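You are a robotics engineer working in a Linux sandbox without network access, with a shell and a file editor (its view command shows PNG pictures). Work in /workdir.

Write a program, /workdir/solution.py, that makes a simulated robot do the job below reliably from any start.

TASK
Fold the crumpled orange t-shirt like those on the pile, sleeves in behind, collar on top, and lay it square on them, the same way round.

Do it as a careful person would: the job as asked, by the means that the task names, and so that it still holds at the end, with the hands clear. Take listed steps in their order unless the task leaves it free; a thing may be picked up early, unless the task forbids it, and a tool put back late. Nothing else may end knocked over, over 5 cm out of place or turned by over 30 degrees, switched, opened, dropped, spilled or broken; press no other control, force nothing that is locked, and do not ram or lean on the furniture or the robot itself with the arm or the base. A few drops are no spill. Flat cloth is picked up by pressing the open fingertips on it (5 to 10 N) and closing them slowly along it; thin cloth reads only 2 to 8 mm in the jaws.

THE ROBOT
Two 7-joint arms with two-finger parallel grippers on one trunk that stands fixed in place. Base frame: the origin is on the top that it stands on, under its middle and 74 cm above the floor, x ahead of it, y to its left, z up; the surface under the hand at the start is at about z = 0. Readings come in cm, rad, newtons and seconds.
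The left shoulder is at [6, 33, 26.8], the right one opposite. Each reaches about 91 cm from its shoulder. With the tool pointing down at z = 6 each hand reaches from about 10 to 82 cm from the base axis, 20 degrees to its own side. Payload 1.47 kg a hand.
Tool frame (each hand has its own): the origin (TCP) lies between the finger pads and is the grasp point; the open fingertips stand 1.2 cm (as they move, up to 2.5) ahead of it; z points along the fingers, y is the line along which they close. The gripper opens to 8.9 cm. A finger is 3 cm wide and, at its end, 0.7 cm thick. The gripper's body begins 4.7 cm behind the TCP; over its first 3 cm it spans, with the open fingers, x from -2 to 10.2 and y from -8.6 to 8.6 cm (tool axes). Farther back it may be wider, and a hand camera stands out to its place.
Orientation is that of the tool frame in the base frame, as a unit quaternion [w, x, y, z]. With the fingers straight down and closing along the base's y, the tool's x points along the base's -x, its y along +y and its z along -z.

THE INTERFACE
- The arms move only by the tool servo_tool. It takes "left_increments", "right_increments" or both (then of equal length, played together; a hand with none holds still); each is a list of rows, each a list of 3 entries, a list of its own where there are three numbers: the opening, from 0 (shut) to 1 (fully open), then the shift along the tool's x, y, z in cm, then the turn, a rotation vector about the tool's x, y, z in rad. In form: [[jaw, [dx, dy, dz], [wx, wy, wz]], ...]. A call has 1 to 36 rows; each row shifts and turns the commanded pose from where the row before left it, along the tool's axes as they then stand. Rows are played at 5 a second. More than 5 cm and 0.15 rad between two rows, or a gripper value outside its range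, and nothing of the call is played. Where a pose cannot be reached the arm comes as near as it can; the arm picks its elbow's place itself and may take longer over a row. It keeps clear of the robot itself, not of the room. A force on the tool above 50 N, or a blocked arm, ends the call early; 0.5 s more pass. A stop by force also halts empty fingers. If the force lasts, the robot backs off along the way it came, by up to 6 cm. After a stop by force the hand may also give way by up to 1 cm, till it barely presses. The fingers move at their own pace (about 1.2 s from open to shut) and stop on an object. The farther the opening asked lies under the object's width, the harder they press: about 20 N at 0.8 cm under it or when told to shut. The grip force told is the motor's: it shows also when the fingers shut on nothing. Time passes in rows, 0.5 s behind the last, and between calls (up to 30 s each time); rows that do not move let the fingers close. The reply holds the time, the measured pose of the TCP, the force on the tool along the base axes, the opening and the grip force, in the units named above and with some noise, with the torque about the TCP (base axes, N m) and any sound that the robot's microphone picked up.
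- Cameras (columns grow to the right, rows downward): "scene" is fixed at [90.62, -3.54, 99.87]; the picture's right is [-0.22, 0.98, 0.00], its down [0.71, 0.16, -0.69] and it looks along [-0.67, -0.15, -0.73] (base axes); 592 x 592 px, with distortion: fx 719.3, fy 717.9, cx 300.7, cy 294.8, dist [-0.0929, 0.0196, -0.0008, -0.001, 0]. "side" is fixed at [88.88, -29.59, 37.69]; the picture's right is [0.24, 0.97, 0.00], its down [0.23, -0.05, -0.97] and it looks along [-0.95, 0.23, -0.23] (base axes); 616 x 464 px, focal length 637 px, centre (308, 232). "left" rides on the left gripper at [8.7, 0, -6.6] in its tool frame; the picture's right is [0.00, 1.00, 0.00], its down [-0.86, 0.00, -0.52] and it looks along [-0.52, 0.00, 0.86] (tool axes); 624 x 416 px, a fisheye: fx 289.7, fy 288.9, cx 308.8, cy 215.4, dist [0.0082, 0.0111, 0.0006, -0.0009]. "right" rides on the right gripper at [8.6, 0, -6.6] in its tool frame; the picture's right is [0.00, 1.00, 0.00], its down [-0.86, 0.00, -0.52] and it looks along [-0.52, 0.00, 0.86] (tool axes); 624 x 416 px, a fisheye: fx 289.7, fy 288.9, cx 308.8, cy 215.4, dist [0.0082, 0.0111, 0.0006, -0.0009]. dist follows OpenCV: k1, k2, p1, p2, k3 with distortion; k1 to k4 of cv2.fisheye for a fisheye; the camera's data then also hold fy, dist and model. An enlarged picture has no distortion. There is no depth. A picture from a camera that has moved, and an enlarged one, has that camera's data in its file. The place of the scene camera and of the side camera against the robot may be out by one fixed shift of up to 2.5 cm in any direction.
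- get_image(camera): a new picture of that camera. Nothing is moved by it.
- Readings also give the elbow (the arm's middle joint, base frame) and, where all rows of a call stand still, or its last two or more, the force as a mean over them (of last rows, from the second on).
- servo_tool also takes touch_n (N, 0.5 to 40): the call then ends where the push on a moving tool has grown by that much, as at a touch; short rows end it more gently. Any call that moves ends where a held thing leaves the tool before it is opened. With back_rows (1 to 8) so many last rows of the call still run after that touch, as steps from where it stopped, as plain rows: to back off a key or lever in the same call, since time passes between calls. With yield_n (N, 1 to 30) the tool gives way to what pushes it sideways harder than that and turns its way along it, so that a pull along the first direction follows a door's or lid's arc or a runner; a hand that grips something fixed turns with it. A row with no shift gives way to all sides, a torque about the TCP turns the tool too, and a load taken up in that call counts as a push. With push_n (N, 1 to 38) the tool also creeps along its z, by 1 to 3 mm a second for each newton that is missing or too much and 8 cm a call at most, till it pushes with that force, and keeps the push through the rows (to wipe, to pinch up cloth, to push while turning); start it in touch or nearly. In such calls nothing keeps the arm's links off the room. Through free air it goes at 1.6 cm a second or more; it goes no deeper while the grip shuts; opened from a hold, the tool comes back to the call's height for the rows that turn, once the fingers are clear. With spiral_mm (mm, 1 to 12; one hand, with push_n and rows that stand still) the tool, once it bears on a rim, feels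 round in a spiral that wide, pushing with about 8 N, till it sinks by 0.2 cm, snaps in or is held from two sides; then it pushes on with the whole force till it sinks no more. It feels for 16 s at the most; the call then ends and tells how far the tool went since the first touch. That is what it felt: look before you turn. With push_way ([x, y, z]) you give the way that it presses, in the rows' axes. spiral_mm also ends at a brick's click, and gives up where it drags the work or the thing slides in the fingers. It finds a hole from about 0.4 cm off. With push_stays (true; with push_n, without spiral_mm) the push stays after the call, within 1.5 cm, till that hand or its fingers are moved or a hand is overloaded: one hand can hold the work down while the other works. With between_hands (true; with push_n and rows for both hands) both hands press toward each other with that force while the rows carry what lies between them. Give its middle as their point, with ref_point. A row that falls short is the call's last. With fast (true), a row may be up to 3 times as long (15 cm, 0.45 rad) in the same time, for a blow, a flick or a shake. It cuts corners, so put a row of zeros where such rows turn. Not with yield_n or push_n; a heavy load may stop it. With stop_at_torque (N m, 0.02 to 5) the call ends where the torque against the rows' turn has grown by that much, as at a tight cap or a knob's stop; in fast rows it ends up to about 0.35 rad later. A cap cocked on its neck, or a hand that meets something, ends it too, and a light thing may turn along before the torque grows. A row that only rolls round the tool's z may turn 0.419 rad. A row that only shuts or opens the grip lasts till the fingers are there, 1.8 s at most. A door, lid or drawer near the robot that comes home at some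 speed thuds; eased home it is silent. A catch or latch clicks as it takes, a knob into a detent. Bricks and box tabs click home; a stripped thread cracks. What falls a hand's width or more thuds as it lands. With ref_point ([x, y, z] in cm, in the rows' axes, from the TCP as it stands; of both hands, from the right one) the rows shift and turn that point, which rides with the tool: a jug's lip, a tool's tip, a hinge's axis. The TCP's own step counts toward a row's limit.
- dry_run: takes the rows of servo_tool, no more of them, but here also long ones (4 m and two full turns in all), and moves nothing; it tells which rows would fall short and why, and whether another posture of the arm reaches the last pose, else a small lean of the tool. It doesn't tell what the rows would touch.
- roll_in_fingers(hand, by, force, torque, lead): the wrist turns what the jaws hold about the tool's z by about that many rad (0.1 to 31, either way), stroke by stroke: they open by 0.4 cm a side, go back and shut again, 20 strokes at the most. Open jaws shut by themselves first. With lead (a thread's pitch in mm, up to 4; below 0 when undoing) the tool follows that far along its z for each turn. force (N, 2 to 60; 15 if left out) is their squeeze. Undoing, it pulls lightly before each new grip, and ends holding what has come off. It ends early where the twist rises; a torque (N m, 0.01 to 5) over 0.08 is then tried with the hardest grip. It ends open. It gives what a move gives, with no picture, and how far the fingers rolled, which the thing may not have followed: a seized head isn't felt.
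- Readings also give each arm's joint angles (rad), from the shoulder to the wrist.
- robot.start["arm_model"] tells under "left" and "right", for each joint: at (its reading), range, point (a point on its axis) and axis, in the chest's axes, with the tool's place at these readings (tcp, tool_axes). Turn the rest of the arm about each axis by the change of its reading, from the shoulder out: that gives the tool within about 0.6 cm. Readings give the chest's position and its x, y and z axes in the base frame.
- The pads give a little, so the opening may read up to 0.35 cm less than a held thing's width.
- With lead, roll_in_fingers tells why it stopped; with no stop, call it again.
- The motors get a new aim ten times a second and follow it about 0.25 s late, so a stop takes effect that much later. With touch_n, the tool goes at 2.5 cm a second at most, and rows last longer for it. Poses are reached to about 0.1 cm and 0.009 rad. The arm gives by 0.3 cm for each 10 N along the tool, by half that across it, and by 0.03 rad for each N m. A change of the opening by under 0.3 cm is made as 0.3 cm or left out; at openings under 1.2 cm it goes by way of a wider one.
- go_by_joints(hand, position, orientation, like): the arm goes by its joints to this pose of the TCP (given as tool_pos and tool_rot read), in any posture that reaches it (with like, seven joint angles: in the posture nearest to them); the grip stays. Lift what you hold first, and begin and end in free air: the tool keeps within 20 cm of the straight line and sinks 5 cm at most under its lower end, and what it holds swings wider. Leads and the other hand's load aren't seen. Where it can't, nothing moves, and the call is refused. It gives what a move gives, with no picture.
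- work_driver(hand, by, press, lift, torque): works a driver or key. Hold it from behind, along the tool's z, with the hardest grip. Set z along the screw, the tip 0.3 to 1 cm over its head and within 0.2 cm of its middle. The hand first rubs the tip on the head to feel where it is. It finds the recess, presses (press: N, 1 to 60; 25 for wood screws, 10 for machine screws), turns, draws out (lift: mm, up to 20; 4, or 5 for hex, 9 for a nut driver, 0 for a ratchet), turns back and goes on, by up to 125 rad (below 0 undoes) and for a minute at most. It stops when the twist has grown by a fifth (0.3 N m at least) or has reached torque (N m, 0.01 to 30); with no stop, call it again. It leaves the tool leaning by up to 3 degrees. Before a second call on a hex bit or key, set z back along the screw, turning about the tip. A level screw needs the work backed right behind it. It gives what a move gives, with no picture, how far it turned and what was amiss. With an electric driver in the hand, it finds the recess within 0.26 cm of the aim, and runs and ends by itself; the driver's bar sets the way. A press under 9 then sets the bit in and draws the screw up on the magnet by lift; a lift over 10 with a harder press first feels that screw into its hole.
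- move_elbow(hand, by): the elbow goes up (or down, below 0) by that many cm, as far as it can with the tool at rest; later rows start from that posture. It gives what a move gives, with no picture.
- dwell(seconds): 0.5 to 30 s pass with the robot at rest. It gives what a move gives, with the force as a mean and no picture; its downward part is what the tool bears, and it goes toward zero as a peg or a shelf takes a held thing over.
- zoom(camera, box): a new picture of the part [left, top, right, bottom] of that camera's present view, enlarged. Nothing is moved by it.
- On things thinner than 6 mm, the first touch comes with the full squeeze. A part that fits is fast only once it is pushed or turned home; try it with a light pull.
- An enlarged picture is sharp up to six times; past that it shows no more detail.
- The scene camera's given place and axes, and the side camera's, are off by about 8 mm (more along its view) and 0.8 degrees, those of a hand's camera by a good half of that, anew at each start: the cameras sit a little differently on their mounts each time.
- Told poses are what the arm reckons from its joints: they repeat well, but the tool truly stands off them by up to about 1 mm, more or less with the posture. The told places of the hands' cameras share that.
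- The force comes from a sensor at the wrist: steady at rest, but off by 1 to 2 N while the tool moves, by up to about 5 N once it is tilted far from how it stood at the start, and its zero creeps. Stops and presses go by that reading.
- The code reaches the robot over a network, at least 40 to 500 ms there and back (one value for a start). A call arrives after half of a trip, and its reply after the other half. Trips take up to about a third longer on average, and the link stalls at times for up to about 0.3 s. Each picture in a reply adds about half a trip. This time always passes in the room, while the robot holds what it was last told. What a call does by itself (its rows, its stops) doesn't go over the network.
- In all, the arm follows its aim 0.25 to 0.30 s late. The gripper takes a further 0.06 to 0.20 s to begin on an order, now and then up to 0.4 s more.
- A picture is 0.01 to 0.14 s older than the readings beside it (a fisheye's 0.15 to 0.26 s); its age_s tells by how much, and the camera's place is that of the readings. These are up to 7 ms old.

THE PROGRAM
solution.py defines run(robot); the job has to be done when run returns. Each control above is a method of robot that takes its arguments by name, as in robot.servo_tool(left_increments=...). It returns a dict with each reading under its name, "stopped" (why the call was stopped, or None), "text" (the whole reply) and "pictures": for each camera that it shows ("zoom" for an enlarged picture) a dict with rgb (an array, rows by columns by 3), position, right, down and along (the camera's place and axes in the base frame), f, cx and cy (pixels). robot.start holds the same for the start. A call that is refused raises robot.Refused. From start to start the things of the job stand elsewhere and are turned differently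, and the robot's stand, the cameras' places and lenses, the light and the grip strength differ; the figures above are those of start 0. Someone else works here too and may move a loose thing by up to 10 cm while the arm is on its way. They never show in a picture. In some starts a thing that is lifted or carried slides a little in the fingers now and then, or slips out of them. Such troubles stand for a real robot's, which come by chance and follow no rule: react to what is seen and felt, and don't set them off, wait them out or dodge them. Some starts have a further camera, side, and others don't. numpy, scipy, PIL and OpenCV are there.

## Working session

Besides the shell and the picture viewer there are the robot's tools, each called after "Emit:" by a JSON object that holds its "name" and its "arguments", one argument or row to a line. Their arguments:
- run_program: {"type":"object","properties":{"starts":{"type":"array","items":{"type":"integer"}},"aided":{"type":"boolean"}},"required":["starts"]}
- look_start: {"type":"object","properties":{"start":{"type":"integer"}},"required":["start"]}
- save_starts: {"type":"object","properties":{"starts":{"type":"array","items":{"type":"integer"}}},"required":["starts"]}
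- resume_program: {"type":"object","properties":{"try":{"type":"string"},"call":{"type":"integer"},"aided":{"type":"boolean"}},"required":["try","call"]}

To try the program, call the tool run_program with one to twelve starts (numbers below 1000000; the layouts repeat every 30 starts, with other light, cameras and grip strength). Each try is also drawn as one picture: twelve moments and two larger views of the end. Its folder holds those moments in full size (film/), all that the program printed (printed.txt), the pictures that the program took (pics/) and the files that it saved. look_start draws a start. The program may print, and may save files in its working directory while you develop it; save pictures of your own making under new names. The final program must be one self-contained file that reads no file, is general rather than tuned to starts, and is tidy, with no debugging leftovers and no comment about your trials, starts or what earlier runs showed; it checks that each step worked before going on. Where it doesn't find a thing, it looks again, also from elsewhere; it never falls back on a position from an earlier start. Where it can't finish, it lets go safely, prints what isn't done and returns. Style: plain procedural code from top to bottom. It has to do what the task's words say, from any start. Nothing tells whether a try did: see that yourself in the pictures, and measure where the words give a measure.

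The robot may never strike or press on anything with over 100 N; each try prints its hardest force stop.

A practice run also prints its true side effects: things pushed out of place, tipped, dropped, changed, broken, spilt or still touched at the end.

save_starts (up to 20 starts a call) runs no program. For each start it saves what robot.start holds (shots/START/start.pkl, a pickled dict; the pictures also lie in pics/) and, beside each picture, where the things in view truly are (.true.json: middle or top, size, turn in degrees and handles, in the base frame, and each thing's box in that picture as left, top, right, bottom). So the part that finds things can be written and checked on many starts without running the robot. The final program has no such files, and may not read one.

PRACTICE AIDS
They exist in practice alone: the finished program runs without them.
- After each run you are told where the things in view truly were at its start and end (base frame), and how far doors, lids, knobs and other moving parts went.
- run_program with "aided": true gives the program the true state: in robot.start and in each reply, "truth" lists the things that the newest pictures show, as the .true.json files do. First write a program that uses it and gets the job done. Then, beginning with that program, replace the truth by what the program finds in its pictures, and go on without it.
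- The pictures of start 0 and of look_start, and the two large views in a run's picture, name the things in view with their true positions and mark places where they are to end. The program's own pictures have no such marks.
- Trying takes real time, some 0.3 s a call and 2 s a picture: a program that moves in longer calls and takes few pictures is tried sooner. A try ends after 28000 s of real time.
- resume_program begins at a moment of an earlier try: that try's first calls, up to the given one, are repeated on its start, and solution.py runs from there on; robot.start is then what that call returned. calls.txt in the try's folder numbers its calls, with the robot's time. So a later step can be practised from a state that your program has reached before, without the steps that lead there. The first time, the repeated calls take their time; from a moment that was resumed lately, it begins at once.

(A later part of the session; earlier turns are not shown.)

```bash
cd /workdir; cat dev/p3_hands.py
```

```text
LOOK = {"left": np.array([36, 15, 43.5, 0, 16, 0, 1.0]), "right": np.array([36, -15, 43.5, 360, 16, 0, 1.0])}
PARK = {"left": np.array([36, 42, 34, 20, 0, 0, 1.0]), "right": np.array([36, -42, 34, 340, 0, 0, 1.0])}
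LOOK_POSTURE = [0.45, -0.1, 0, 1.45, 0.1, 2.0, -2.66]
LEAN_CHANGES = np.mgrid[-50:51:5, -50:51:5].reshape(2, -1).T
# How far the entries of a route's corner may be changed to make room.
FIXED, LEANING, FREE = (0,) * 7, (0, 0, 0, 0, 15, 15, 0), (8, 8, 4, 50, 25, 25, 0)


def upward(leans):
    """The direction from the fingertips to the wrist."""
    angles = np.radians(np.linalg.norm(leans, axis=-1, keepdims=True))
    return np.concatenate([np.radians(leans) * np.sinc(angles / np.pi), np.cos(angles)], -1)


def easy_lean(hand, tips, lean):
    """The lean nearest to the wanted one that keeps the wrist within reach and off foot, mast and board."""
    leans = np.asarray(lean, float) + LEAN_CHANGES
    wrists = tips + 28.5 * upward(leans)
    reach = wrists - W["arm"][hand]["points"][0]
    strains = [25 - np.hypot(reach[:, 0], reach[:, 1]), np.linalg.norm(reach, axis=1) - 67,
               13 - np.hypot(wrists[:, 0] + 3, wrists[:, 1]), wrists[:, 0] + 10 - W["walls"][1],
               np.linalg.norm(leans, axis=1) - 55]
    return leans[np.argmin(np.linalg.norm(LEAN_CHANGES, axis=1) + 20 * np.maximum(strains, 0).sum(0))]


def raised(pose, by):
    return changed(pose, z=pose[2] + by)


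def grip_at(edge, inward, opening, height=0.0, margin=0.5):
    """A pinch across an edge: the outer finger comes down just inside it, the inner one stays put in closing."""
    return {"start": edge + (margin + opening / 2) * inward, "end": edge + (margin + opening) * inward,
            "way": inward, "opening": opening, "height": height, "tilt": np.zeros(2)}


def scoop_at(edge, inward, opening, height, slant):
    """A grip on the edge of a stack of layers: the inner finger comes down on it, the outer one on the table."""
    grip = grip_at(edge, inward, opening, height, P["scoop margin"] - abs(slant) / 40)
    grip = swivelled(dict(grip, end=grip["end"] - 0.6 * inward), slant)
    return dict(grip, tilt=-min(10 + 15 * height, 24) * grip["way"])


def grip_round(place, way, opening):
    """A pinch that closes evenly on a place."""
    return {"start": place, "end": place, "way": way, "opening": opening, "height": 0.3, "tilt": np.zeros(2)}


def swivelled(grip, angle):
    """The same pinch with its closing direction turned."""
    way = heading(bearing(grip["way"]) + angle)
    return dict(grip, way=way, end=grip["start"] + np.linalg.norm(grip["end"] - grip["start"]) * way)


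def station_poses(hand, stations, yaw):
    """Poses with shut jaws for stations [x, y, z, turn from the yaw, wanted lean x, lean y]."""
    return [np.r_[s[:3], yaw + s[3], easy_lean(hand, s[:3], s[4:]), 0] for s in np.array(stations, float)]


def grip_routes(hand, grip, stations):
    """Ways to come down on a grip, shut the jaws and take the cloth through the stations."""
    carried, options = np.array(station_poses(hand, stations, 0)), []
    for yaw in (bearing(grip["way"]) - 90) % 180 + np.array([-180, 0, 180, 360]):
        if abs(yaw - bearing(grip["start"] - foot(hand)) - 180) > 200:
            continue
        tilt = np.zeros((2, 4 + len(carried), 7))
        tilt[0, 1:4, 4:6], tilt[1, 4:, 3] = 10 * heading(yaw), carried[:, 3] / 20
        ways = np.concatenate([leeway(FREE, LEANING, FIXED, FIXED, *[LEANING] * len(carried)), tilt])
        lean = easy_lean(hand, np.r_[grip["start"], 0], grip["tilt"]) @ heading(yaw) * heading(yaw)
        down = np.r_[grip["start"], grip["height"] + 0.8, yaw, lean, grip["opening"] / FULL_OPENING]
        over, shut = raised(down, 9), changed(down, xy=grip["end"], lean=lean + grip["tilt"], jaw=0)
        between = (pose_of(hand) + over) / 2
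        for cost, via in ((0, between), (0.1, changed(between, xy=(36, 22 * SIDE[hand]), z=32, yaw=yaw, lean=0))):
            options.append((np.vstack([via, over, down, shut, carried + [0, 0, 0, yaw, 0, 0, 0]]), ways,
                            cost + lean @ lean / 600))
    return options


def aside_routes(hand, count):
    """Ways for a hand that has nothing to do: staying where it is, or going out of the way."""
    return [([pose] * count, leeway(*[FIXED] * count), cost) for pose, cost in ((pose_of(hand), 0), (PARK[hand], 0.1))]


def plan(grips, stations, cost=0.0):
    """The best routes for the hands that have a grip; a hand with none keeps out of the way."""
    count = 4 + len(next(iter(stations.values())))
    chosen = choose({hand: grip_routes(hand, grips[hand], stations[hand]) if hand in grips
                     else aside_routes(hand, count) for hand in HANDS})
    log("  plan %s room %.1f cost %.1f" % (list(grips), chosen["room"], chosen["cost"] + cost), chosen["explain"], "tilts", [int(np.hypot(*chosen["routes"][h][2, 4:6])) for h in grips])  #DEV
    return dict(chosen, grips=grips, cost=chosen["cost"] + cost)


def best_plan(tries):
    """The cheapest plan that leaves room, out of tries (cost, grips, stations), or None. Missed grips cost extra."""
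    best = None
    tries = [(cost + 3 * sum(hand in grips and np.linalg.norm(grips[hand]["start"] - place) < 3
                             for hand, place in W["missed"]), grips, stations) for cost, grips, stations in tries]
    for cost, grips, stations in sorted(tries, key=lambda each: each[0])[:20]:
        if best and best["cost"] < cost + 1.5:
            break
        chosen = plan(grips, stations, cost)
        if chosen["room"] > 0.3 and (best is None or chosen["cost"] < best["cost"]):
            best = chosen
    return best


def plan_on(stations):
    """Routes that take the hands, as they stand, through further stations."""
    chosen = choose({hand: [(station_poses(hand, stations[hand], pose_of(hand)[3]),
                             leeway(*[LEANING] * len(stations[hand])), 0)] for hand in HANDS})
    log("  plan on %.1f" % chosen["room"], chosen["explain"])  #DEV
    return chosen


def holding(hand):
    return W["jaw"][hand] < 0.05 and W["now"][hand + "_finger_gap"] > 0.13


def come_down(routes, hands):
    """Sets the open fingertips just over the cloth. False if they don't get there."""
    corner = {hand: 1.5 * np.sin(np.radians(np.hypot(*routes[hand][2, 4:6]))) for hand in hands}
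    return (move({hand: routes[hand][:2] for hand in HANDS}, step=9, turn=16, fast=True) and
            move({hand: [raised(routes[hand][2], corner[hand] + by) for by in (1.5, 0)] for hand in hands}, step=4))


def closing_poses(hand, route):
    """Poses that close the jaws along the cloth from where they press on it."""
    down = pose_of(hand)
    shares = np.linspace(0, 1 - 1.4 / FULL_OPENING / route[2][6], P["closing"] + 1)[1:]
    shift = np.r_[(route[3] - route[2])[:2], 0, 0, 0, 0, -down[6]]
    return [down + share * shift + [0.01 * k, 0, 0, 0, 0, 0, 0] for k, share in enumerate(np.r_[shares, 1, 1, 1], 1)]


def scooping_poses(hand, grip):
    """Poses that keep the inner finger on a stack of layers while the outer one gathers them from the table up."""
    down, poses = pose_of(hand), []
    stack = max(down[2] - 1.5 * np.sin(np.radians(np.hypot(*down[4:6]))) - P["floor"], 0)
    for opening in np.r_[np.linspace(grip["opening"], 1.6, 5), 0, 0, 0]:
        span = max(opening, 1.2)
        tilt = np.arcsin(min(stack / (span + 0.7), 0.42))
        inward = (grip["opening"] - span * np.cos(tilt)) / 2
        poses.append(np.r_[down[:2] + inward * grip["way"], down[2] - span / 2 * np.sin(tilt), down[3],
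                           down[4:6] - np.degrees(tilt) * grip["way"], opening / FULL_OPENING])
    return poses


def pinch(chosen):
    """Presses the open fingertips on the cloth and closes them along it. True if all the hands have cloth."""
    routes, hands = chosen["routes"], list(chosen["grips"])
    W["slipped"], stacked = False, chosen["grips"][hands[0]]["tilt"].any()
    if come_down(routes, hands):
        move({hand: pose_of(hand) for hand in hands}, rows=7 if stacked or routes[hands[0]][2, 2] > 3 else 3, push_n=7)
        if stacked:
            move({hand: scooping_poses(hand, chosen["grips"][hand]) for hand in hands})
        else:
            move({hand: closing_poses(hand, routes[hand]) for hand in hands}, push_n=7)
    empty = [(hand, chosen["grips"][hand]["start"]) for hand in hands if not holding(hand)]
    W["missed"] = W["missed"] + empty if empty else []
    return not empty


def carry(chosen, first=0, last=None, **pace):
    """Takes the cloth through some of the plan's stations, with the leans set anew for the arms' present postures."""
    ahead = {hand: route[4 + first:] for hand, route in chosen["routes"].items()}
    anew = choose({hand: [(route, leeway(*[LEANING if hand in chosen["grips"] else FIXED] * len(route)), 0)]
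                   for hand, route in ahead.items()})
    log("  plan carry %.1f" % anew["room"], anew["explain"])  #DEV
    for hand in HANDS:
        ahead[hand][:] = anew["routes"][hand]
    return move({hand: chosen["routes"][hand][4:][first:last] for hand in chosen["grips"]}, **pace)


def let_go(wipes, rise=0.0):
    """Opens the jaws of some hands and lifts them off the cloth, each stroking its edge flat along a vector."""
    options, steps = {}, ((0.2, 0), (0.45, 0), (0.7, 0.1), (0.9, 0.5), (1, 1.8), (1, 4.5), (1, 8))
    for hand in HANDS:
        here = changed(pose_of(hand), jaw=max(W["jaw"][hand], P["release"]))
        route = [here + np.r_[share * np.asarray(wipes.get(hand, (0, 0))), up + min(2 * share, 1) * rise, 0, 0, 0, 0]
                 for share, up in steps]
        ways = np.zeros((4, len(steps), 7))
        ways[0, :, 0] = ways[1, :, 1] = [0, 0, 0, 0.3, 1, 2, 3]
        ways[2, :, 4] = ways[3, :, 5] = [0, 1, 2, 4, 7, 10, 15]
        options[hand] = [(route, ways, 0)] if hand in wipes else aside_routes(hand, len(steps))[:1]
    chosen = choose(options)
    log("  plan release %.1f" % chosen["room"], chosen["explain"])  #DEV
    move({hand: chosen["routes"][hand] for hand in wipes})


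def go_look():
    """Brings both hands to where their cameras overlook the table."""
    for _ in range(3):
        options = {}
        for hand in HANDS:
            here, goal, side = pose_of(hand), LOOK[hand], SIDE[hand]
            middle = (here + goal) / 2
            firsts = [changed((3 * here + goal) / 4, z=max(here[2], 18)), changed(here, xy=(36, 20 * side), z=24, lean=0),
                      changed(here, xy=(30, 52 * side), z=26, lean=0)]
            seconds = [middle, changed(middle, xy=(36, 20 * side), z=32), changed(goal, xy=(36, 35 * side), z=30)]
            options[hand] = [([a, b, goal], leeway(FREE, FREE, FIXED), 0.1 * (i + j))
                             for i, a in enumerate(firsts) for j, b in enumerate(seconds)]
        chosen = choose(options)
        log("  back %.1f" % chosen["room"], chosen["explain"])  #DEV
        legs = 3 if chosen["room"] > 0 else 1
        if move({hand: chosen["routes"][hand][:legs] for hand in HANDS}, step=9, turn=18, fast=True) and legs == 3:
            break
    for hand in HANDS:
        if abs(joints(hand)[2]) > 0.25 or np.linalg.norm(pose_of(hand) - LOOK[hand]) > 6:
            turn = orientation(LOOK[hand])[0]
            try:
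                W["now"] = W["robot"].go_by_joints(
                    hand=hand, position=(LOOK[hand][:3] - turn.apply(FINGERTIPS)).tolist(),
                    orientation=np.roll(turn.as_quat(), 1).tolist(), like=LOOK_POSTURE)
            except W["robot"].Refused:
                pass


def look():
    go_look()
    return [take_picture(hand) for hand in HANDS]


def look_at_pile(near):
    """Takes two pictures from above a place and measures the pile there; None if there is none."""
    hand, other = HANDS if near[1] > 0 else HANDS[::-1]
    options = []
    for yaw in range(-60, 421, 30):
        way = heading(yaw)
        a, b = (np.r_[near + 6 * way + k * normal(way), 37, yaw, 16 * way, 1] for k in (6, -6))
        via = changed((pose_of(hand) + a) / 2, xy=(36, 0.8 * near[1]))
        options.append(([via, a, b], leeway(FREE, FIXED, FIXED), abs(yaw - pose_of(hand)[3]) / 200))
    chosen = choose({hand: options, other: aside_routes(other, 3)})
    log("  pile look %.1f" % chosen["room"], chosen["explain"], chosen["routes"][hand][1].round())  #DEV
    pictures = []
    for legs in (slice(0, 2), slice(2, 3)):
        routes = {each: chosen["routes"][each][legs] for each in HANDS}
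        if chosen["room"] < 0 or not move(routes, step=9, turn=18, fast=True):
            return None
        W["now"] = W["robot"].dwell(seconds=0.5)
        pictures.append(take_picture(hand))
    pile = measure_pile(pictures, near)
    log("pile", pile and {k: np.round(v, 2).tolist() for k, v in pile.items() if k not in ("rough", "mask")})  #DEV
    keep("pile", show(top_view(pictures[0], pile["top"] if pile else 4)[0], near))  #DEV
    return pile
```

```bash
cd /workdir; head -c 29000 dev/p4_steps.py
```

```text
def begin(robot):
    """Notes the robot's state and turns the hands toward the table, well back from anything ahead."""
    W.update(robot=robot, now=robot.start, walls=[-18, 200], things=np.array([[200, 0, 0, 1.0]]))
    W.update(held=[], lifts=0, missed=[], turned=None, hem_holds=0, stage="open", home=None)
    W["jaw"] = {hand: min(1.0, robot.start[hand + "_finger_gap"] / FULL_OPENING) for hand in HANDS}
    learn_arms(robot.start)
    move({"left": changed(pose_of("left"), xy=(36, 16), z=33, jaw=1),
          "right": changed(pose_of("right"), xy=(36, min(-22, pose_of("right")[1])), z=33, jaw=1)}, step=9, fast=True)
    move({hand: changed(pose_of(hand), yaw=LOOK[hand][3]) for hand in HANDS}, step=14, turn=24, fast=True)


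def note_things(pile, clutter):
    """Keeps the pile and the clutter in mind, as obstacles and as the bounds of the room for folding."""
    W["pile"], W["clutter"] = pile, clutter
    stack = [np.r_[pile["middle"] + a * pile["along"] + b * normal(pile["along"]), 0, pile["top"]]
             for a in (-8, 0, 8) for b in (-7, 0, 7)]
    W["things"] = np.array(stack + [np.r_[place, z, 3.5] for place in clutter for z in (4, 11)])
    y, radius = W["things"][:, 1], W["things"][:, 3] + 0.5 + 0.3 * W["things"][:, 2]
    W["span"] = (y + radius)[y < 0].max(initial=-45), (y - radius)[y > 0].min(initial=45)


def survey():
    """Finds the end of the table, the clutter and the pile. False if there is no pile to be seen."""
    views = [top_view(picture, 0.5) for picture in look()]
    W["end"], W["board"] = find_table_end(views)
    W["walls"] = [-200, W["end"]] if W["board"] else [-18, 200]
    log("end", W["end"], W["board"])  #DEV
    cloth = np.any([orange(view) & seen for view, seen in views], 0) & (PLACES[..., 0] < W["end"] - 1)
    places = sorted((PLACES[part].mean(0) for part in blobs(cloth, 40)), key=lambda place: -abs(place[1]))
    for place in places + [np.array(spot, float) for spot in ((30, 38), (30, -38), (5, -58), (5, 58))]:
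        pile = look_at_pile(place)
        if pile and np.linalg.norm(pile["middle"] - place) > 9:
            pile = look_at_pile(pile["middle"])
        if pile:
            note_things(dict(pile, **pile["rough"], top=pile["top"] + 1), find_clutter(views))
            return True
        go_look()
    return False


def middle_for(width):
    """The y nearest to the robot's middle at which something that wide lies clear of the pile and the clutter."""
    low, high = W["span"][0] + width / 2, W["span"][1] - width / 2
    return min(max(0, low), high) if W["pile"]["middle"][1] > 0 else max(min(0, high), low)


def out_of_bounds(place):
    """How far a place lies past where the fingers can press on the table."""
    return max(0.0, place[0] - W["end"] + (3.0 if W["board"] else 1.0))


def draw_out(spots, height=0.3):
    """Lifts the shirt by one of the spots (cost, place, way) so that it hangs free, and lays it out lengthwise."""
    log("OP draw_out")  #DEV
    x, low, high = min(W["end"] - 15, 37), max(W["span"][0] + 6, -38), min(W["span"][1] - 5, 17)
    tries = []
    for cost, place, way in spots:
        for hand, start, end in (("right", high, low), ("left", low + 10, high)):
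            for k, turn in enumerate((0, 45, -45, 90)):
                grip = dict(grip_round(place, heading(bearing(way) + turn), 5), height=height)
                stations = [[*(place + 4 * unit([x - place[0], 0])), 12 + 5 * height, 0, 0, 0], [x, start, 56, 0, 0, 0],
                            [x - 1, (start + end) / 2, 28, 0, 0, 0], [x - 2, end, 2, 0, 0, 0]]
                tries.append((cost + 0.2 * k + 2 * (hand == "left"), {hand: grip}, {hand: stations}))
    chosen = best_plan(tries)
    if chosen:
        if pinch(chosen) and carry(chosen, 0, 2) and carry(chosen, 2):
            W.update(held=[pose_of(hand)[:2] for hand in chosen["grips"]], lifts=W["lifts"] + 1)
        let_go(dict.fromkeys(chosen["grips"], (0, 0)))
    return chosen is not None


def level_stations(path, width, turn=0.0):
    """Stations for two level hands `width` apart, whose middle follows a path of (x, y, z, turn, wanted lean x)."""
    return {hand: [[*((x, y) + SIDE[hand] * width / 2 * heading(90 + angle)), z, turn + angle, lean, 0]
                   for x, y, z, angle, lean in path] for hand in HANDS}


def lifting_try(cost, grips, top, onward=()):
    """A try at lifting the cloth by two grips, which turn about their middle till they are level at the top.

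    The grips are also to suit the path that is to follow from there."""
    left, right = (grips[hand]["end"] for hand in HANDS)
    turn, width = (90 - bearing(left - right) + 180) % 360 - 180, 0.96 * np.linalg.norm(left - right) - 1
    path = [(*((left + right) / 2 * (1 - share) + share * np.array(top[:2])), height * top[2], (turned - 1) * turn, 0)
            for share, turned, height in ((0.12, 0.08, 0.25), (0.55, 0.55, 0.65))]
    path.append((*top, 0, -15 if top[0] > 30 else 15))
    return cost + max(abs(turn) - 100, 0) / 8, grips, level_stations(path + list(onward), width, turn)


def hang_up(chosen):
    """Lifts the cloth and draws the hands apart until it is taut. Gives their distance, or None without a hold."""
    if not (pinch(chosen) and carry(chosen, 0, 3)):
        let_go(dict.fromkeys(HANDS, (0, 0)))
        return None
    step = np.array([0, (54 - pose_of("left")[1] + pose_of("right")[1]) / 2, 0, 0, 0, 0, 0])
    if not W["slipped"] and step[1] > 0:
        move({hand: pose_of(hand) + SIDE[hand] * step for hand in HANDS}, step=0.5, touch_n=2.5)
    log("stretched", pose_of("left")[1] - pose_of("right")[1], truth_now())  #DEV
    return pose_of("left")[1] - pose_of("right")[1]


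def lay_down(routes, wipe=(0, 0), **pace):
    move(routes, **pace)
    W["held"] = [pose_of(hand)[:2] for hand in HANDS]
    let_go(dict.fromkeys(HANDS, wipe))


def lay_short(width):
    """Lays down what hangs between the hands so that its lower part lies flat, and all of it within reach."""
    y = middle_for(width + 4)
    near = max(16, 6 + np.sqrt(max(20 ** 2 - max(33 - abs(y) - width / 2, 0) ** 2, 0)))
    far = min(W["end"] - 4.5, near + 33)
    path = [(far, y, 35, 0, -15), (near + 3, y, 38 - far + near, 0, 0), (near, y, 2, 0, 10)]
    lay_down(plan_on(level_stations(path, width - 1.2))["routes"])


def from_last_hold(corners):
    """How far each corner lies from where the hands let go last."""
    held = np.linspace(W["held"][0], W["held"][-1], 30)
    return [np.linalg.norm(held - tip, axis=1).min() for tip, _, _ in corners]


def hang_by_corners(corners):
    """Hangs the shirt by a corner that was held last and the one that hung lowest, and lays it down again.

    After a hold by the hem it takes both far corners instead, so that the hem hangs free and unfolds."""
    log("OP corners")  #DEV
    away, tries = from_last_hold(corners), []
    for i, (a, a_inward, a_share) in enumerate(corners):
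        for k, (b, b_inward, b_share) in enumerate(corners):
            apart, (near, far) = np.linalg.norm(a - b), sorted((away[i], away[k]))
            worth = (near / 2 if W["hem_holds"] else far - near / 2) + 0.35 * apart - 40 * (a_share + b_share)
            top = (min(W["end"] - 6, 46), middle_for(apart + 4), 47)
            for turn in (0, 45, -45) if apart > 18 else ():
                way = heading(bearing(a - b) + 90 + turn)
                grips = {"left": grip_round(a + 2.6 * a_inward, way, 4.5), "right": grip_round(b + 2.6 * b_inward, way, 4.5)}
                tries.append(lifting_try(abs(turn) / 60 - worth, grips, top))
    chosen = best_plan(tries)
    width = chosen and hang_up(chosen)
    if width:
        lay_short(width)
    return chosen is not None


def hem_grips(cloth, left, right, opening, height=0.0, margin=0.5):
    """Ways to pinch a hem just inside its two corners, square to it or aslant, as (cost, grips)."""
    along, grips = way_into(cloth, left, right), {}
    for hand, corner in zip(HANDS, (left, right)):
        out = SIDE[hand] * unit(left - right)
        inside = corner + 4 * along - 4 * out
        place = inside + (min(edge_along(cloth["depth"], inside, out), 6) - 1.9) * out
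        edge = place - min(edge_along(cloth["depth"], place, -along), 7) * along
        farther = out_of_bounds(edge + margin * along) / max(-along[0], 0.2)
        if value_at(cloth["depth"], [inside])[0] < 0.3 or farther > 3.5:
            return []
        grips[hand] = grip_at(edge, along, opening, height, margin + farther)
    inward = np.sign(normal(along) @ (right - left))
    return [(slant / 30, {hand: swivelled(grips[hand], SIDE[hand] * inward * slant) for hand in HANDS})
            for slant in (0, 30, 55)]


def collar_side():
    """The sign of x toward which the flat shirt's collar has to lie: it is turned over on its way to the pile."""
    return -np.sign(W["pile"]["along"][0])


def long_path():
    """The path of the hem's middle that lays the whole shirt out, with its collar to that side."""
    y, far = middle_for(SLEEVE_SPAN), min(W["end"] + (-3.3 if W["board"] else 4), 56)
    if collar_side() > 0:
        top, hem = np.array([far, y]), np.array([P["hem x"], 0.3 * y])
    else:
        hem = np.array([np.clip(W["end"] - 6.5, 49, 56), y])
        top = np.array([max(hem[0] - 45, P["top x"]), y])
    angle = bearing(collar_side() * (top - hem))
    return [(*top, P["top z"], angle, -15 * collar_side()), (*(0.36 * top + 0.64 * hem), 16.5, angle, 0), (*hem, P["hem z"], angle, 0)]


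def print_shows():
    """Whether the hands' cameras see white on the shirt's chest, which lies on the table already."""
    left, right = (pose_of(hand)[:2] for hand in HANDS)
    along = collar_side() * normal(unit(right - left))
    chest = {"middle": (left + right) / 2 + 15.5 * along, "along": along, "width": 14, "length": 12}
    cells, areas = (beyond_box(chest, PLACES) < 0) & (PLACES[..., 0] < W["end"] - 1.2), []
    for hand in HANDS:
        view, seen = top_view(take_picture(hand), 0.5)
        keep("face", show(view * seen[..., None])[100:350, 175:465])  #DEV
        white = (view[..., 2] > 0.6 * view[..., 0]) & (view[..., 0] > 0.55)
        areas.append((white & seen & cells).sum() * CELL ** 2)
    log("face", areas, truth_now())  #DEV
    return max(areas) > 4


def sideways_path(sign, turn):
    """The path that turns the hem and puts it down toward +y or -y, with the shirt beside it."""
    x, y = min(W["end"] - (7 if W["board"] else 4), 49) - 16, 4 * sign - 2
    return [(x + 4, 0, 40, 0, 0), (x + 2, y - 7 * sign, 47, turn / 2, 0), (x, y - 13 * sign, 40, turn, 0),
            (x, y - 12 * sign, 14, turn, 0), (x, y, 2, turn, 0)]


def turn_about(width, side):
    """Puts the hem down sideways, so that the hands can change corners. False if there is no room for that.

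    `side` is the sign of x toward which the shirt lay from its hem when it was gripped, as the hands stand now."""
    plans = [dict(plan_on(level_stations(sideways_path(sign, -90 * sign * side), width - 1.2)), sign=sign) for sign in (1, -1)]
    chosen = min(plans, key=lambda each: each["cost"] - 0.5 * each["sign"])
    if chosen["room"] > 0.3:
        log("OP turn about")  #DEV
        lay_down(chosen["routes"])
        out, ahead = unit(W["held"][1] - W["held"][0]), np.array([0, chosen["sign"]])
        W["turned"] = (W["held"][1] + 2 * out + ahead, W["held"][0] - 2 * out + ahead)
    return chosen["room"] > 0.3


def lying_side(grips):
    """The sign of x toward which the cloth lies from two grips on its hem, once they are turned level."""
    return np.sign(grips["left"]["way"] @ normal(grips["right"]["end"] - grips["left"]["end"]))


def hang_by_hem(cloth, pairs):
    """Hangs the shirt by its hem, at one of the pairs (cost, left corner, right corner), and lays it out on its front.

    Where that would bring the print on top, it is put down for the hands to change corners instead."""
    log("OP hem", len(pairs))  #DEV
    path, tries = long_path(), []
    top = (min(path[0][0], W["end"] - 1), path[0][1], 50)
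    front_up, back_up = cloth["print"] > 60, cloth["print"] < 6 and cloth["area"] > 1250
    for cost, left, right in pairs:
        for more, grips in hem_grips(cloth, left, right, P["hem"]):
            side = lying_side(grips)
            if front_up if side == collar_side() else back_up:
                tries += [lifting_try(cost + more + 4, grips, (36, 0, 50), sideways_path(sign, -90 * sign * side)[1:3])
                          for sign in (1, -1)]
            else:
                tries.append(lifting_try(cost + more, grips, top, path[1:]))
    chosen = best_plan(tries)
    width = chosen and hang_up(chosen)
    if width and (W["slipped"] or abs(width - 32) > 3.5):
        lay_short(width)
        W["hem_holds"] = 0
    elif width:
        W["hem_holds"] += 1
        side = lying_side(chosen["grips"])
        if not ((front_up if side == collar_side() else back_up) and turn_about(width, side)):
            routes = plan_on(level_stations(path, width - 0.6))["routes"]
            move({hand: routes[hand][:2] for hand in HANDS}, step=4)
            if not (print_shows() and turn_about(width, side)):
                lay_down({hand: routes[hand][2:] for hand in HANDS}, step=3)
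    return chosen is not None


def open_further(cloth, corners, hems):
    """Takes the next step toward a shirt that lies flat on its front."""
    turned, W["turned"] = W["turned"], None
    if turned and hang_by_hem(cloth, [(0, *turned)]):
        return
    if hems:
        _, a, b = hems[0]
        laid_well = np.linalg.norm(a - b) > 30.5 and W["hem_holds"] < (4 if cloth["print"] > 60 else 3)
        if (laid_well or not W["hem_holds"]) and hang_by_hem(cloth, [(0, a, b), (0, b, a)]):
            return
    corners = [corner for corner in corners if not out_of_bounds(corner[0] + 2 * corner[1])]
    drawn = box_of(cloth["mask"])["length"] > (44 if W["lifts"] < 2 else 32)
    if not (W["held"] and drawn and hang_by_corners(corners)):
        away = from_last_hold(corners) if W["held"] else [3 * np.linalg.norm(tip - cloth["middle"]) for tip, _, _ in corners]
        draw_out([(24 * share - far, tip + 3.2 * inward, inward) for (tip, inward, share), far in zip(corners, away)]
                 + [(10, cloth["middle"], np.array([1.0, 0]))])
    W["hem_holds"] = 0


def fold(holds, line, way):
    """Folds the cloth over a line, given by a place on it and the way across it, by one of the holds (cost, grips)."""
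    tries, drop = [], P["drop"]
    for cost, grips in holds:
        stations = {}
        for hand, grip in grips.items():
            reach = (line - grip["end"]) @ way
            stations[hand] = [[*(grip["end"] + ahead * reach * way), 0.6 * drop + up * reach, 0, *(ahead / 2 * P["lean"] * way)]
                              for ahead, up in ((0.25, 0.55), (0.9, 0.8), (1.6, 0.55))]
            stations[hand].append([*(grip["end"] + (2 * reach - 0.4 * drop) * way), drop, 0, *(P["lean"] * way)])
        tries.append((cost, grips, stations))
    chosen = best_plan(tries)
    if chosen:
        if pinch(chosen):
            snap("pinched")  #DEV
            carry(chosen, 0, step=3)
            log("laid", truth_now())  #DEV
        snap("laid")  #DEV
        let_go(dict.fromkeys(HANDS, P["wipe"] * way))
    return chosen is not None


def fold_side(cloth, shirt, sign, at_hem, at_collar):
    """Folds one side in with its sleeve, over a line that lies so far from the middle at the hem and at the collar."""
    P.update(P.get("by side", {}).get(sign, {}))  #DEV
    along, across = shirt["along"], sign * normal(shirt["along"])
    points = PLACES[cloth["mask"]]
    tip = points[np.argmax(points @ (across + 0.1 * along))]
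    sleeve = tip - 4 * across - 0.8 * along
    sleeve = sleeve + edge_along(cloth["depth"], sleeve, across) * across
    hem = shirt["hem"] + (shirt["half"] - 4) * across + 4 * along
    hem = hem - (edge_along(cloth["depth"], hem, -along) - 2.0) * along
    hem = hem + edge_along(cloth["depth"], hem, across) * across
    grips = [grip_at(place, -across, opening, 0, P["margin"]) for place, opening in ((sleeve, P["sleeve"]), (hem, P["corner"]))]
    holds = [(0, dict(zip(hands, grips))) for hands in (HANDS[::sign], HANDS[::-sign])]
    return fold(holds, shirt["hem"] + at_hem * across, -sign * normal(unit(shirt["length"] * along + (at_collar - at_hem) * across)))


def first_fold(cloth, shirt):
    """How far from the middle the left side's fold runs at the hem and at the collar; None unless it is neat."""
    across, along = normal(shirt["along"]), shirt["along"]
    shirt["hem"] = shirt["hem"] + (extent(cloth, shirt["hem"], along) - shirt["length"]) * along
    shirt["hem"] = shirt["hem"] - (np.median(side_edges(cloth, shirt, -1, BODY_ROWS)) - shirt["half"]) * across
    rows = np.arange(3, shirt["length"] - 5, 2)
    edges = side_edges(cloth, shirt, 1, rows)
    line = np.polyfit(rows, edges, 1)
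    ends = np.polyval(line, [0, shirt["length"]])
    log("  first fold", ends.round(1), edges.round(1).tolist(), side_edges(cloth, shirt, -1, BODY_ROWS).round(1).tolist())  #DEV
    straight = np.abs(np.polyval(line, rows) - edges).max() < 1.3 * P["lax"]
    return ends if straight and np.abs(ends - P["lines"] - 0.4).max() < 2.5 * P["lax"] else None


def rolling_tries(cloth, middle, way, path, opening, height, cost, taut):
    """Tries at gripping both edges of folded cloth level with a place, and turning it over from there along a way.

    The hands roll by half a turn meanwhile, so that the end beyond them lands flat. Each row of the path holds
    x, y and z, the turn of the way, the share of the roll, and the hands' leans outward and backward."""
    outs = {hand: SIDE[hand] * np.sign(way[0]) * normal(way) for hand in HANDS}
    edges = {hand: middle + edge_along(cloth["depth"], middle, outs[hand]) * outs[hand] for hand in HANDS}
    half = np.linalg.norm(edges["left"] - edges["right"]) / 2 - opening - P["scoop margin"] + 0.6 + taut / 2
    tries = []
    for slants, upright in (((0, 0), 0), ((0, 0), 0.35), ((1, 0), 0), ((0, 1), 0), ((1, 1), 0), ((1, 1), 0.35)):
        grips, stations = {}, {}
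        for hand, slant in zip(HANDS, P["slant"] * np.array(slants)):
            sign = SIDE[hand] * np.sign(way[0])
            grips[hand] = scoop_at(edges[hand], -outs[hand], opening, height, sign * slant)
            stations[hand] = []
            for x, y, z, turn, share, outward, backward, *narrow in path:
                out, ahead = heading(bearing(outs[hand]) + turn), heading(bearing(way) + turn)
                stations[hand].append([*((x, y) + (half - sum(narrow)) * out), z, turn + share * sign * (180 - slant),
                                       *((1 - upright) * outward * out - backward * ahead)])
        tries.append((cost + 2 * sum(slants) + 5 * upright + 5 * max(out_of_bounds(edge) for edge in edges.values()), grips, stations))
    return tries


def release_sides(wipe):
    """Lets go of both edges and strokes them outward, with the lower fingers kept off what lies beneath."""
    out = unit((pose_of("left") - pose_of("right"))[:2])
    slope = max(abs(tool_turn(hand).apply([0, 1, 0])[2]) for hand in HANDS)
    let_go({hand: wipe * SIDE[hand] * out for hand in HANDS}, P["release"] * FULL_OPENING / 2 * slope)


def middle_across(cloth, place, way):
    """The middle between the cloth's edges, level with a place."""
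    left, right = (edge_along(cloth["depth"], place, sign * normal(way)) for sign in (1, -1))
    return place + (left - right) / 2 * normal(way)


def fold_in_half(cloth, strip):
    """Folds the strip's hem half onto its collar half."""
    way, tries = strip["along"], []
    crease = middle_across(cloth, strip["middle"] + (strip["length"] / 2 - P["packet length"]) * way, way)
    shoulders = middle_across(cloth, crease + 15 * way, way)
    to_hem = min(edge_along(cloth["depth"], crease + k * normal(way), -way) for k in (6, -6))
    for spare in P["half back"]:
        reach = to_hem - spare
        start = middle_across(cloth, crease - reach * way, way)
        end = crease + (reach - P["half loss"]) * unit(shoulders - crease)
        path = [(*((1 - ahead) * start + ahead * end), up * reach + z, 0, share, outward, -forward, narrow)
                for ahead, up, z, share, outward, forward, narrow in P["half path"]]
        tries += rolling_tries(cloth, start, way, path, P["half"], 0.3, spare, P["half taut"])
    chosen = best_plan(tries)
    if chosen:
        log("  rolls", [(chosen["routes"][hand][-1, 3] - chosen["routes"][hand][3, 3]).round() for hand in HANDS], [chosen["routes"][hand][3:, 4:6].round().tolist() for hand in HANDS])  #DEV
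        if pinch(chosen):
            snap("pinched")  #DEV
            carry(chosen, 0, 2, step=3)
            snap("up")  #DEV
            log("up", truth_now())  #DEV
            carry(chosen, 2, step=3)
            log("laid", truth_now())  #DEV
            snap("laid")  #DEV
        release_sides(P["half wipe"])
        W["hem half"] = to_hem - P["hem loss"]
    return chosen is not None


def draw_taut(chosen, station):
    """Moves the hands apart until the cloth between them is taut, and keeps them so from a station of the plan on."""
    snap("slack")  #DEV
    apart = (pose_of("left") - pose_of("right"))[:2]
    step = (min(P["widest"], np.linalg.norm(apart) + P["gain"]) * unit(apart) - apart) / 2
    move({hand: changed(pose_of(hand), xy=pose_of(hand)[:2] + SIDE[hand] * step) for hand in HANDS}, step=0.3, touch_n=P["tension"])
    gain = np.linalg.norm((pose_of("left") - pose_of("right"))[:2]) / np.linalg.norm(apart) - 1
    log("taut %.1f -> %.1f" % (np.linalg.norm(apart), np.linalg.norm(apart) * (1 + gain)), truth_now())  #DEV
    snap("taut")  #DEV
    left, right = (chosen["routes"][hand][4 + station:, :2] for hand in HANDS)
    shift = gain / 2 * (left - right)
    left += shift
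    right -= shift
    return not W["slipped"]


def end_tries(cloth, middle, way, path):
    """Tries at gripping the end of folded cloth near both corners, and taking it along a path."""
    tries = []
    for cost, slant in P["end slants"]:
        grips, stations = {}, {}
        for hand in HANDS:
            sign = SIDE[hand] * np.sign(way[0])
            out = sign * normal(way)
            half = edge_along(cloth["depth"], middle, out) - P["end inset"]
            edge = middle + half * out - edge_along(cloth["depth"], middle + half * out, -way) * way
            grips[hand] = scoop_at(edge, way, P["end scoop"], 1.0, -sign * slant)
            stations[hand] = []
            for (x, y, z, turn, share, _, _), forward in zip(path, P["end leans"]):
                aside, ahead = heading(bearing(out) + turn), heading(bearing(way) + turn)
                stations[hand].append([*((x, y) + half * aside), z, turn + 2 * share * sign * slant, *(P["end out"] * aside + forward * ahead)])
        tries.append((cost, grips, stations))
    return tries


def put_on_pile(cloth, packet):
    """Takes the folded shirt by its sides, near the collar, and turns it over onto the pile. False if it isn't taken."""
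    pile = W["pile"]
    sign = 1 if P["grip"] == "collar" else -1
    way, onward = -sign * packet["along"], sign * pile["along"]
    free = min(W["hem half"] - P["hem spare"], packet["length"] - P["collar spare"]) if sign > 0 else packet["length"] - P["crease spare"]
    start = middle_across(cloth, packet["middle"] + (packet["length"] / 2 - free) * way, way)
    turn, level = (bearing(onward) - bearing(way) + 180) % 360 - 180, pile["top"]
    end = pile["middle"] + (free - packet["length"] / 2 + P["shift"]) * onward
    over, high = end - (free + P["over"]) * onward, level + free + 6
    log("  free %.1f of %.1f" % (free, packet["length"]), "turn", turn)  #DEV
    lean = P["pile lean"]
    path = [(*(start + 0.2 * free * way), 0.55 * free + 1, 0, 0.15, 30, 0), (*(start + 0.75 * free * way), free + 1, 0, 0.45, lean, 0),
            (*(start + 0.9 * free * way), high, 0, 0.5, lean, 0), (max(over[0], 28), 0.5 * (start[1] + over[1]), high, turn / 2, 0.5, lean, 0),
            (*over, high - 2, turn, 0.5, lean, 0), (*over, level + free + 1.5, turn, 0.55, lean, 0),
            (*(end - 0.8 * free * onward), level + 0.82 * free + 1.5, turn, 0.7, lean, 10),
            (*(end - 0.35 * free * onward), level + 0.45 * free + 2.5, turn, 0.95, lean, P["pile hang"]),
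            (*end, level + 4, turn, 1, lean, P["pile hang"])]
    chosen = best_plan(end_tries(cloth, start + 2 * way, way, path) if P["grip"] == "end" else rolling_tries(cloth, start, way, path, P["scoop"], 1.3, 0, P["taut"]))
    if chosen is None:
        return False
    log("  rolls", [(chosen["routes"][hand][-1, 3] - chosen["routes"][hand][3, 3]).round() for hand in HANDS], [chosen["routes"][hand][-1, 4:6].round() for hand in HANDS])  #DEV
    held = pinch(chosen)
    snap("pinched")  #DEV
    if held and carry(chosen, 0, 3, step=3.5) and draw_taut(chosen, 3) and carry(chosen, 3, 5, step=3.5) and not W["slipped"]:
        log("over pile", truth_now())  #DEV
        if carry(chosen, 5, step=2.5):
            move({hand: raised(pose_of(hand), -P["sink"]) for hand in HANDS}, step=0.5, touch_n=2)
            log("on pile", truth_now())  #DEV
            snap("on")  #DEV
    elif held:
        move({hand: chosen["routes"][hand][6:2:-1] for hand in HANDS}, step=3)
    if P["grip"] == "end":
        let_go(dict.fromkeys(HANDS, P["end wipe"] * onward), 1.0)
        return held
    release_sides(P["packet wipe"])
    return held


def place_in_reach(pile):
    """Where a pile that lies beside one arm has to be for the other arm to reach it too; None if it does already."""
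    x, y = pile["middle"]
    return None if abs(y) < 46 and x > 24 else np.array([max(x, min(31, W["end"] - 25)), np.clip(y, -P["pile y"], P["pile y"])])


def push_pile(goal, axis):
    """Pushes the pile by its lowest shirt, with two open fingers, till it stands level with a goal and square to it."""
    pile = W["pile"]
    hand, other = HANDS if pile["middle"][1] > 0 else HANDS[::-1]
    way = max((heading(bearing(goal["along"]) + turn) for turn in (0, 90, 180, 270)),
              key=lambda each: each[axis] * (goal["middle"] - pile["middle"])[axis])
    shift = (goal["middle"] - pile["middle"]) @ way * way
    if shift @ way < 1.5:
        return True
    touch = pile["middle"] - (1.7 + pile["length" if abs(way @ pile["along"]) > 0.7 else "width"] / 2) * way
    touch[1] += 1.5 * SIDE[hand] * (axis == 0)  # leaves the wrist more room beside its own shoulder
    options, tilt = [], np.zeros((1, 7, 7))
    tilt[0, 1:, 4:6] = 4 * way
    for yaw in bearing(way) % 180 + np.array([-180, 0, 180, 360]):
        down = np.r_[touch - 2.5 * way, 0.3, yaw, -P["push lean"] * way, 0.9]
        clear = changed(down, xy=touch + shift - 2 * way)
        route = [changed((pose_of(hand) + down) / 2, z=28), raised(down, 14), down, changed(down, xy=touch),
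                 changed(down, xy=touch + shift), clear, raised(clear, 13)]
        options.append((route, np.concatenate([leeway(FREE, LEANING, *[FIXED] * 4, LEANING), tilt]),
                        abs(yaw - pose_of(hand)[3]) / 200))
    note_things(dict(pile, top=-9), W["clutter"])
    chosen = choose({hand: options, other: aside_routes(other, 7)})
    log("  plan slide %.1f" % chosen["room"], chosen["explain"], chosen["routes"][hand][2].round())  #DEV
    routes = chosen["routes"]
    pushed = chosen["room"] > 0 and move({each: routes[each][:2] for each in HANDS}, step=9, turn=18, fast=True)
    if pushed:
        move({hand: raised(routes[hand][2], 6)})
        move({hand: raised(routes[hand][2], -2)}, step=0.5, touch_n=3)
        height = pose_of(hand)[2] + 0.4
        pushed = height < 1.2 and move({hand: [changed(pose, z=height) for pose in routes[hand][2:5]]}, step=1.2)
        move({hand: pose_of(hand) + routes[hand][5:] - routes[hand][4]})
    note_things(dict(pile, middle=pile["middle"] + pushed * shift), W["clutter"])
    return pushed


def find_pile_again():
    """Measures the pile anew where it was last. False if it isn't there."""
    pile = look_at_pile(W["pile"]["middle"])
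    if pile:
        note_things(pile, W["clutter"])
    return pile is not None


def slide_pile(goal, axes):
    """Slides the pile to a place, first along one of the base's axes and then along the other."""
    for axis in axes:
        for _ in range(3):
            pushed = push_pile(goal, axis)
            find_pile_again()
            if pushed:
                break


def pat(middle, along, rows, height):
    """Presses folded cloth down with the open fingertips of both hands, at some distances along it from its middle."""
    out = np.sign(along[0]) * normal(along)
    places = {hand: [middle + row * along + SIDE[hand] * across * out for row, across in rows] for hand in HANDS}
    options = {hand: [] for hand in HANDS}
    for hand in HANDS:
        lean = easy_lean(hand, np.r_[places[hand][0], height], 15 * SIDE[hand] * out) @ out * out
        for yaw in (bearing(al
```

```bash
cd /workdir; tail -c +29001 dev/p4_steps.py
```

```text
ong) - 90) % 180 + np.array([-180, 0, 180, 360]):
            route = [np.r_[place, height, yaw, lean, P["pat jaw"]] for place in places[hand]]
            route = [changed((pose_of(hand) + route[0]) / 2, z=30), raised(route[0], 9)] + route + [raised(route[-1], 9)]
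            ways = np.zeros((1, len(route), 7))
            ways[0, 1:, 4:6] = 10 * out
            options[hand].append((route, np.concatenate([leeway(FREE, *[FIXED] * (len(route) - 1)), ways]), abs(yaw - pose_of(hand)[3]) / 200))
    chosen = choose(options)
    log("  plan pat %.1f" % chosen["room"], chosen["explain"])  #DEV
    routes = chosen["routes"]
    if chosen["room"] > 0.3 and move({hand: routes[hand][:2] for hand in HANDS}, step=9, turn=18, fast=True):
        for k in range(2, 2 + len(rows)):
            move({hand: [changed(routes[hand][k], z=height + 3), routes[hand][k]] for hand in HANDS}, step=3)
            move({hand: pose_of(hand) for hand in HANDS}, rows=8, push_n=P["pat n"])
            move({hand: changed(pose_of(hand), z=height + 3) for hand in HANDS})
            log("patted", truth_now())  #DEV
        move({hand: routes[hand][-1] for hand in HANDS})


def find_strays(top, pile):
    """For each hand's side of the pile: how far cloth sticks out past the top layer's edge, and where on that edge."""
    strays, offsets = {}, PLACES[top["mask"]] - pile["middle"]
    rows, lengthwise = np.arange(-9, 11.1, 0.5), offsets @ pile["along"]
    for hand in HANDS:
        out = SIDE[hand] * np.sign(pile["along"][0]) * normal(pile["along"])
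        reach = np.array([(offsets @ out)[np.abs(lengthwise - row) < 0.4].max(initial=0) for row in rows])
        edge = min(np.percentile(reach, 55), pile["width"] / 2 + 1)
        farthest = rows[np.argmax(ndimage.gaussian_filter1d(np.maximum(reach, edge), 2))]
        strays[hand] = {"by": reach.max() - edge, "out": out, "at": pile["middle"] + farthest * pile["along"] + edge * out}
    log("  strays", {hand: (round(stray["by"], 1), stray["at"].round(1).tolist()) for hand, stray in strays.items()})  #DEV
    return strays


def lies_neatly(top, pile):
    """Whether the top of the pile, as measured with the shirt on it, is a neat new layer that lies square on the old."""
    if top is None:
        return False
    axes = np.array([pile["along"], normal(pile["along"])])
    growth = np.array([top["length"] - pile["length"], top["width"] - pile["width"]])
    edges = np.abs(axes @ (top["middle"] - pile["middle"])) + growth / 2
    mark = np.abs(axes @ (top["mark"] - pile["mark"]))
    log("  neat? growth", growth.round(1), "edges", edges.round(1), "mark", mark.round(1), "fill %.2f rise %.1f turn %.0f" % (top["fill"], top["top"] - pile["top"], np.degrees(np.arccos(min(1, top["along"] @ pile["along"])))))  #DEV
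    return (growth.max() < 2.9 and edges.max() < 2.5 and mark[0] < 3 and mark[1] < 2 and top["fill"] > 0.86
            and top["along"] @ pile["along"] > 0.985 and top["top"] > pile["top"] + 0.6)


def put_away(cloth, packet):
    """Lays the folded shirt on the pile, and takes it off again unless it lies there neatly. True if it does."""
    pile = W["pile"]
    if not put_on_pile(cloth, packet):
        return False
    go_look()
    top = look_at_pile(pile["middle"])
    log("placed", truth_now())  #DEV
    top and find_strays(top, pile)  #DEV
    if P.get("pat"):  #DEV
        lies_neatly(top, pile); go_look(); pat(pile["middle"], pile["along"], P["pat"], pile["top"] + 2.5); go_look(); top = look_at_pile(pile["middle"])  #DEV
    if lies_neatly(top, pile):
        W["pile"] = dict(pile, top=top["top"])
        return True
    if P.get("keep", 0): return True  #DEV
    go_look()
    W["stage"] = "open"
    draw_out([(k, pile["middle"] + (5 - 4 * k) * pile["along"], pile["along"]) for k in range(3)], pile["top"] + 2)
    return False


def fits(box, width, length):
    return abs(box["width"] - width) < 2.2 * P["lax"] and abs(box["length"] - length) < 2.2 * P["lax"] and box["fill"] > 0.85


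def next_step(cloth):
    """Checks what the last step has left, and takes the step that follows from it. True once the shirt is put away."""
    stage, shirt = W["stage"], W.get("shirt")
    box = box_of(cloth["mask"], shirt and shirt["along"])
    if stage == "halved" and (fits(box, FOLDED[0], P["packet length"]) or P.get("force") and box["length"] < 30) and len(W["missed"]) < 5:
        find_pile_again()
        near = place_in_reach(W["pile"])
        if near is not None:
            W["home"] = W["home"] or W["pile"]
            slide_pile(dict(W["home"], middle=near), (0, 1))
        views = [top_view(picture, 1.2) for picture in look()]
        cloth = find_cloth(views)
        return cloth is not None and put_away(cloth, box_of(cloth["mask"], shirt["along"]))
    if stage in ("both sides", "halved") and fits(box, FOLDED[0], shirt["length"] + 1) and fold_in_half(cloth, box):
        W["stage"] = "halved"
        return False
    ends = first_fold(cloth, shirt) if stage in ("one side", "both sides") and box["width"] > 26 else None
    if ends is not None:
        at_hem, at_collar = np.clip(2 * np.array(P["lines"]) + 0.4 - ends, np.array(P["lines"]) - 1, np.array(P["lines"]) + 1)
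        if fold_side(cloth, shirt, -1, at_hem, at_collar):
            W["stage"] = "both sides"
            return False
    W["stage"], corners = "open", find_corners(cloth)
    hems = find_hems(cloth, corners)
    W["shirt"] = measure_flat(cloth, *hems[0][1:]) if hems and cloth["print"] < 6 else None
    if (W["shirt"] and W["shirt"]["along"][0] * collar_side() > 0.93
            and fold_side(cloth, W["shirt"], 1, *P["lines"])):
        W.update(stage="one side", held=[], lifts=0, hem_holds=0)
    else:
        if W["step"] > P["steps"] - 5: return True  #DEV
        open_further(cloth, corners, hems)
    return False


def run(robot):
    if not dev_setup(robot):  #DEV
      begin(Counting(robot))
      if not survey():
        print("Not done: the pile of folded shirts was not found.")
        return
    for W["step"] in range(P["steps"]):
        views = [top_view(picture, 0.5) for picture in look()]
        cloth = find_cloth(views)
        dev_look(views, cloth)  #DEV
        if W["stage"] == P.get("stop"): return  #DEV
        if cloth and next_step(cloth):
            break
    if W["home"]:
        x, y = W["home"]["middle"]
        slide_pile(dict(W["home"], middle=np.array([x, np.sign(y) * max(abs(y), min(abs(y) + 2.5, 55))])), (1, 0))
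    go_look()
```

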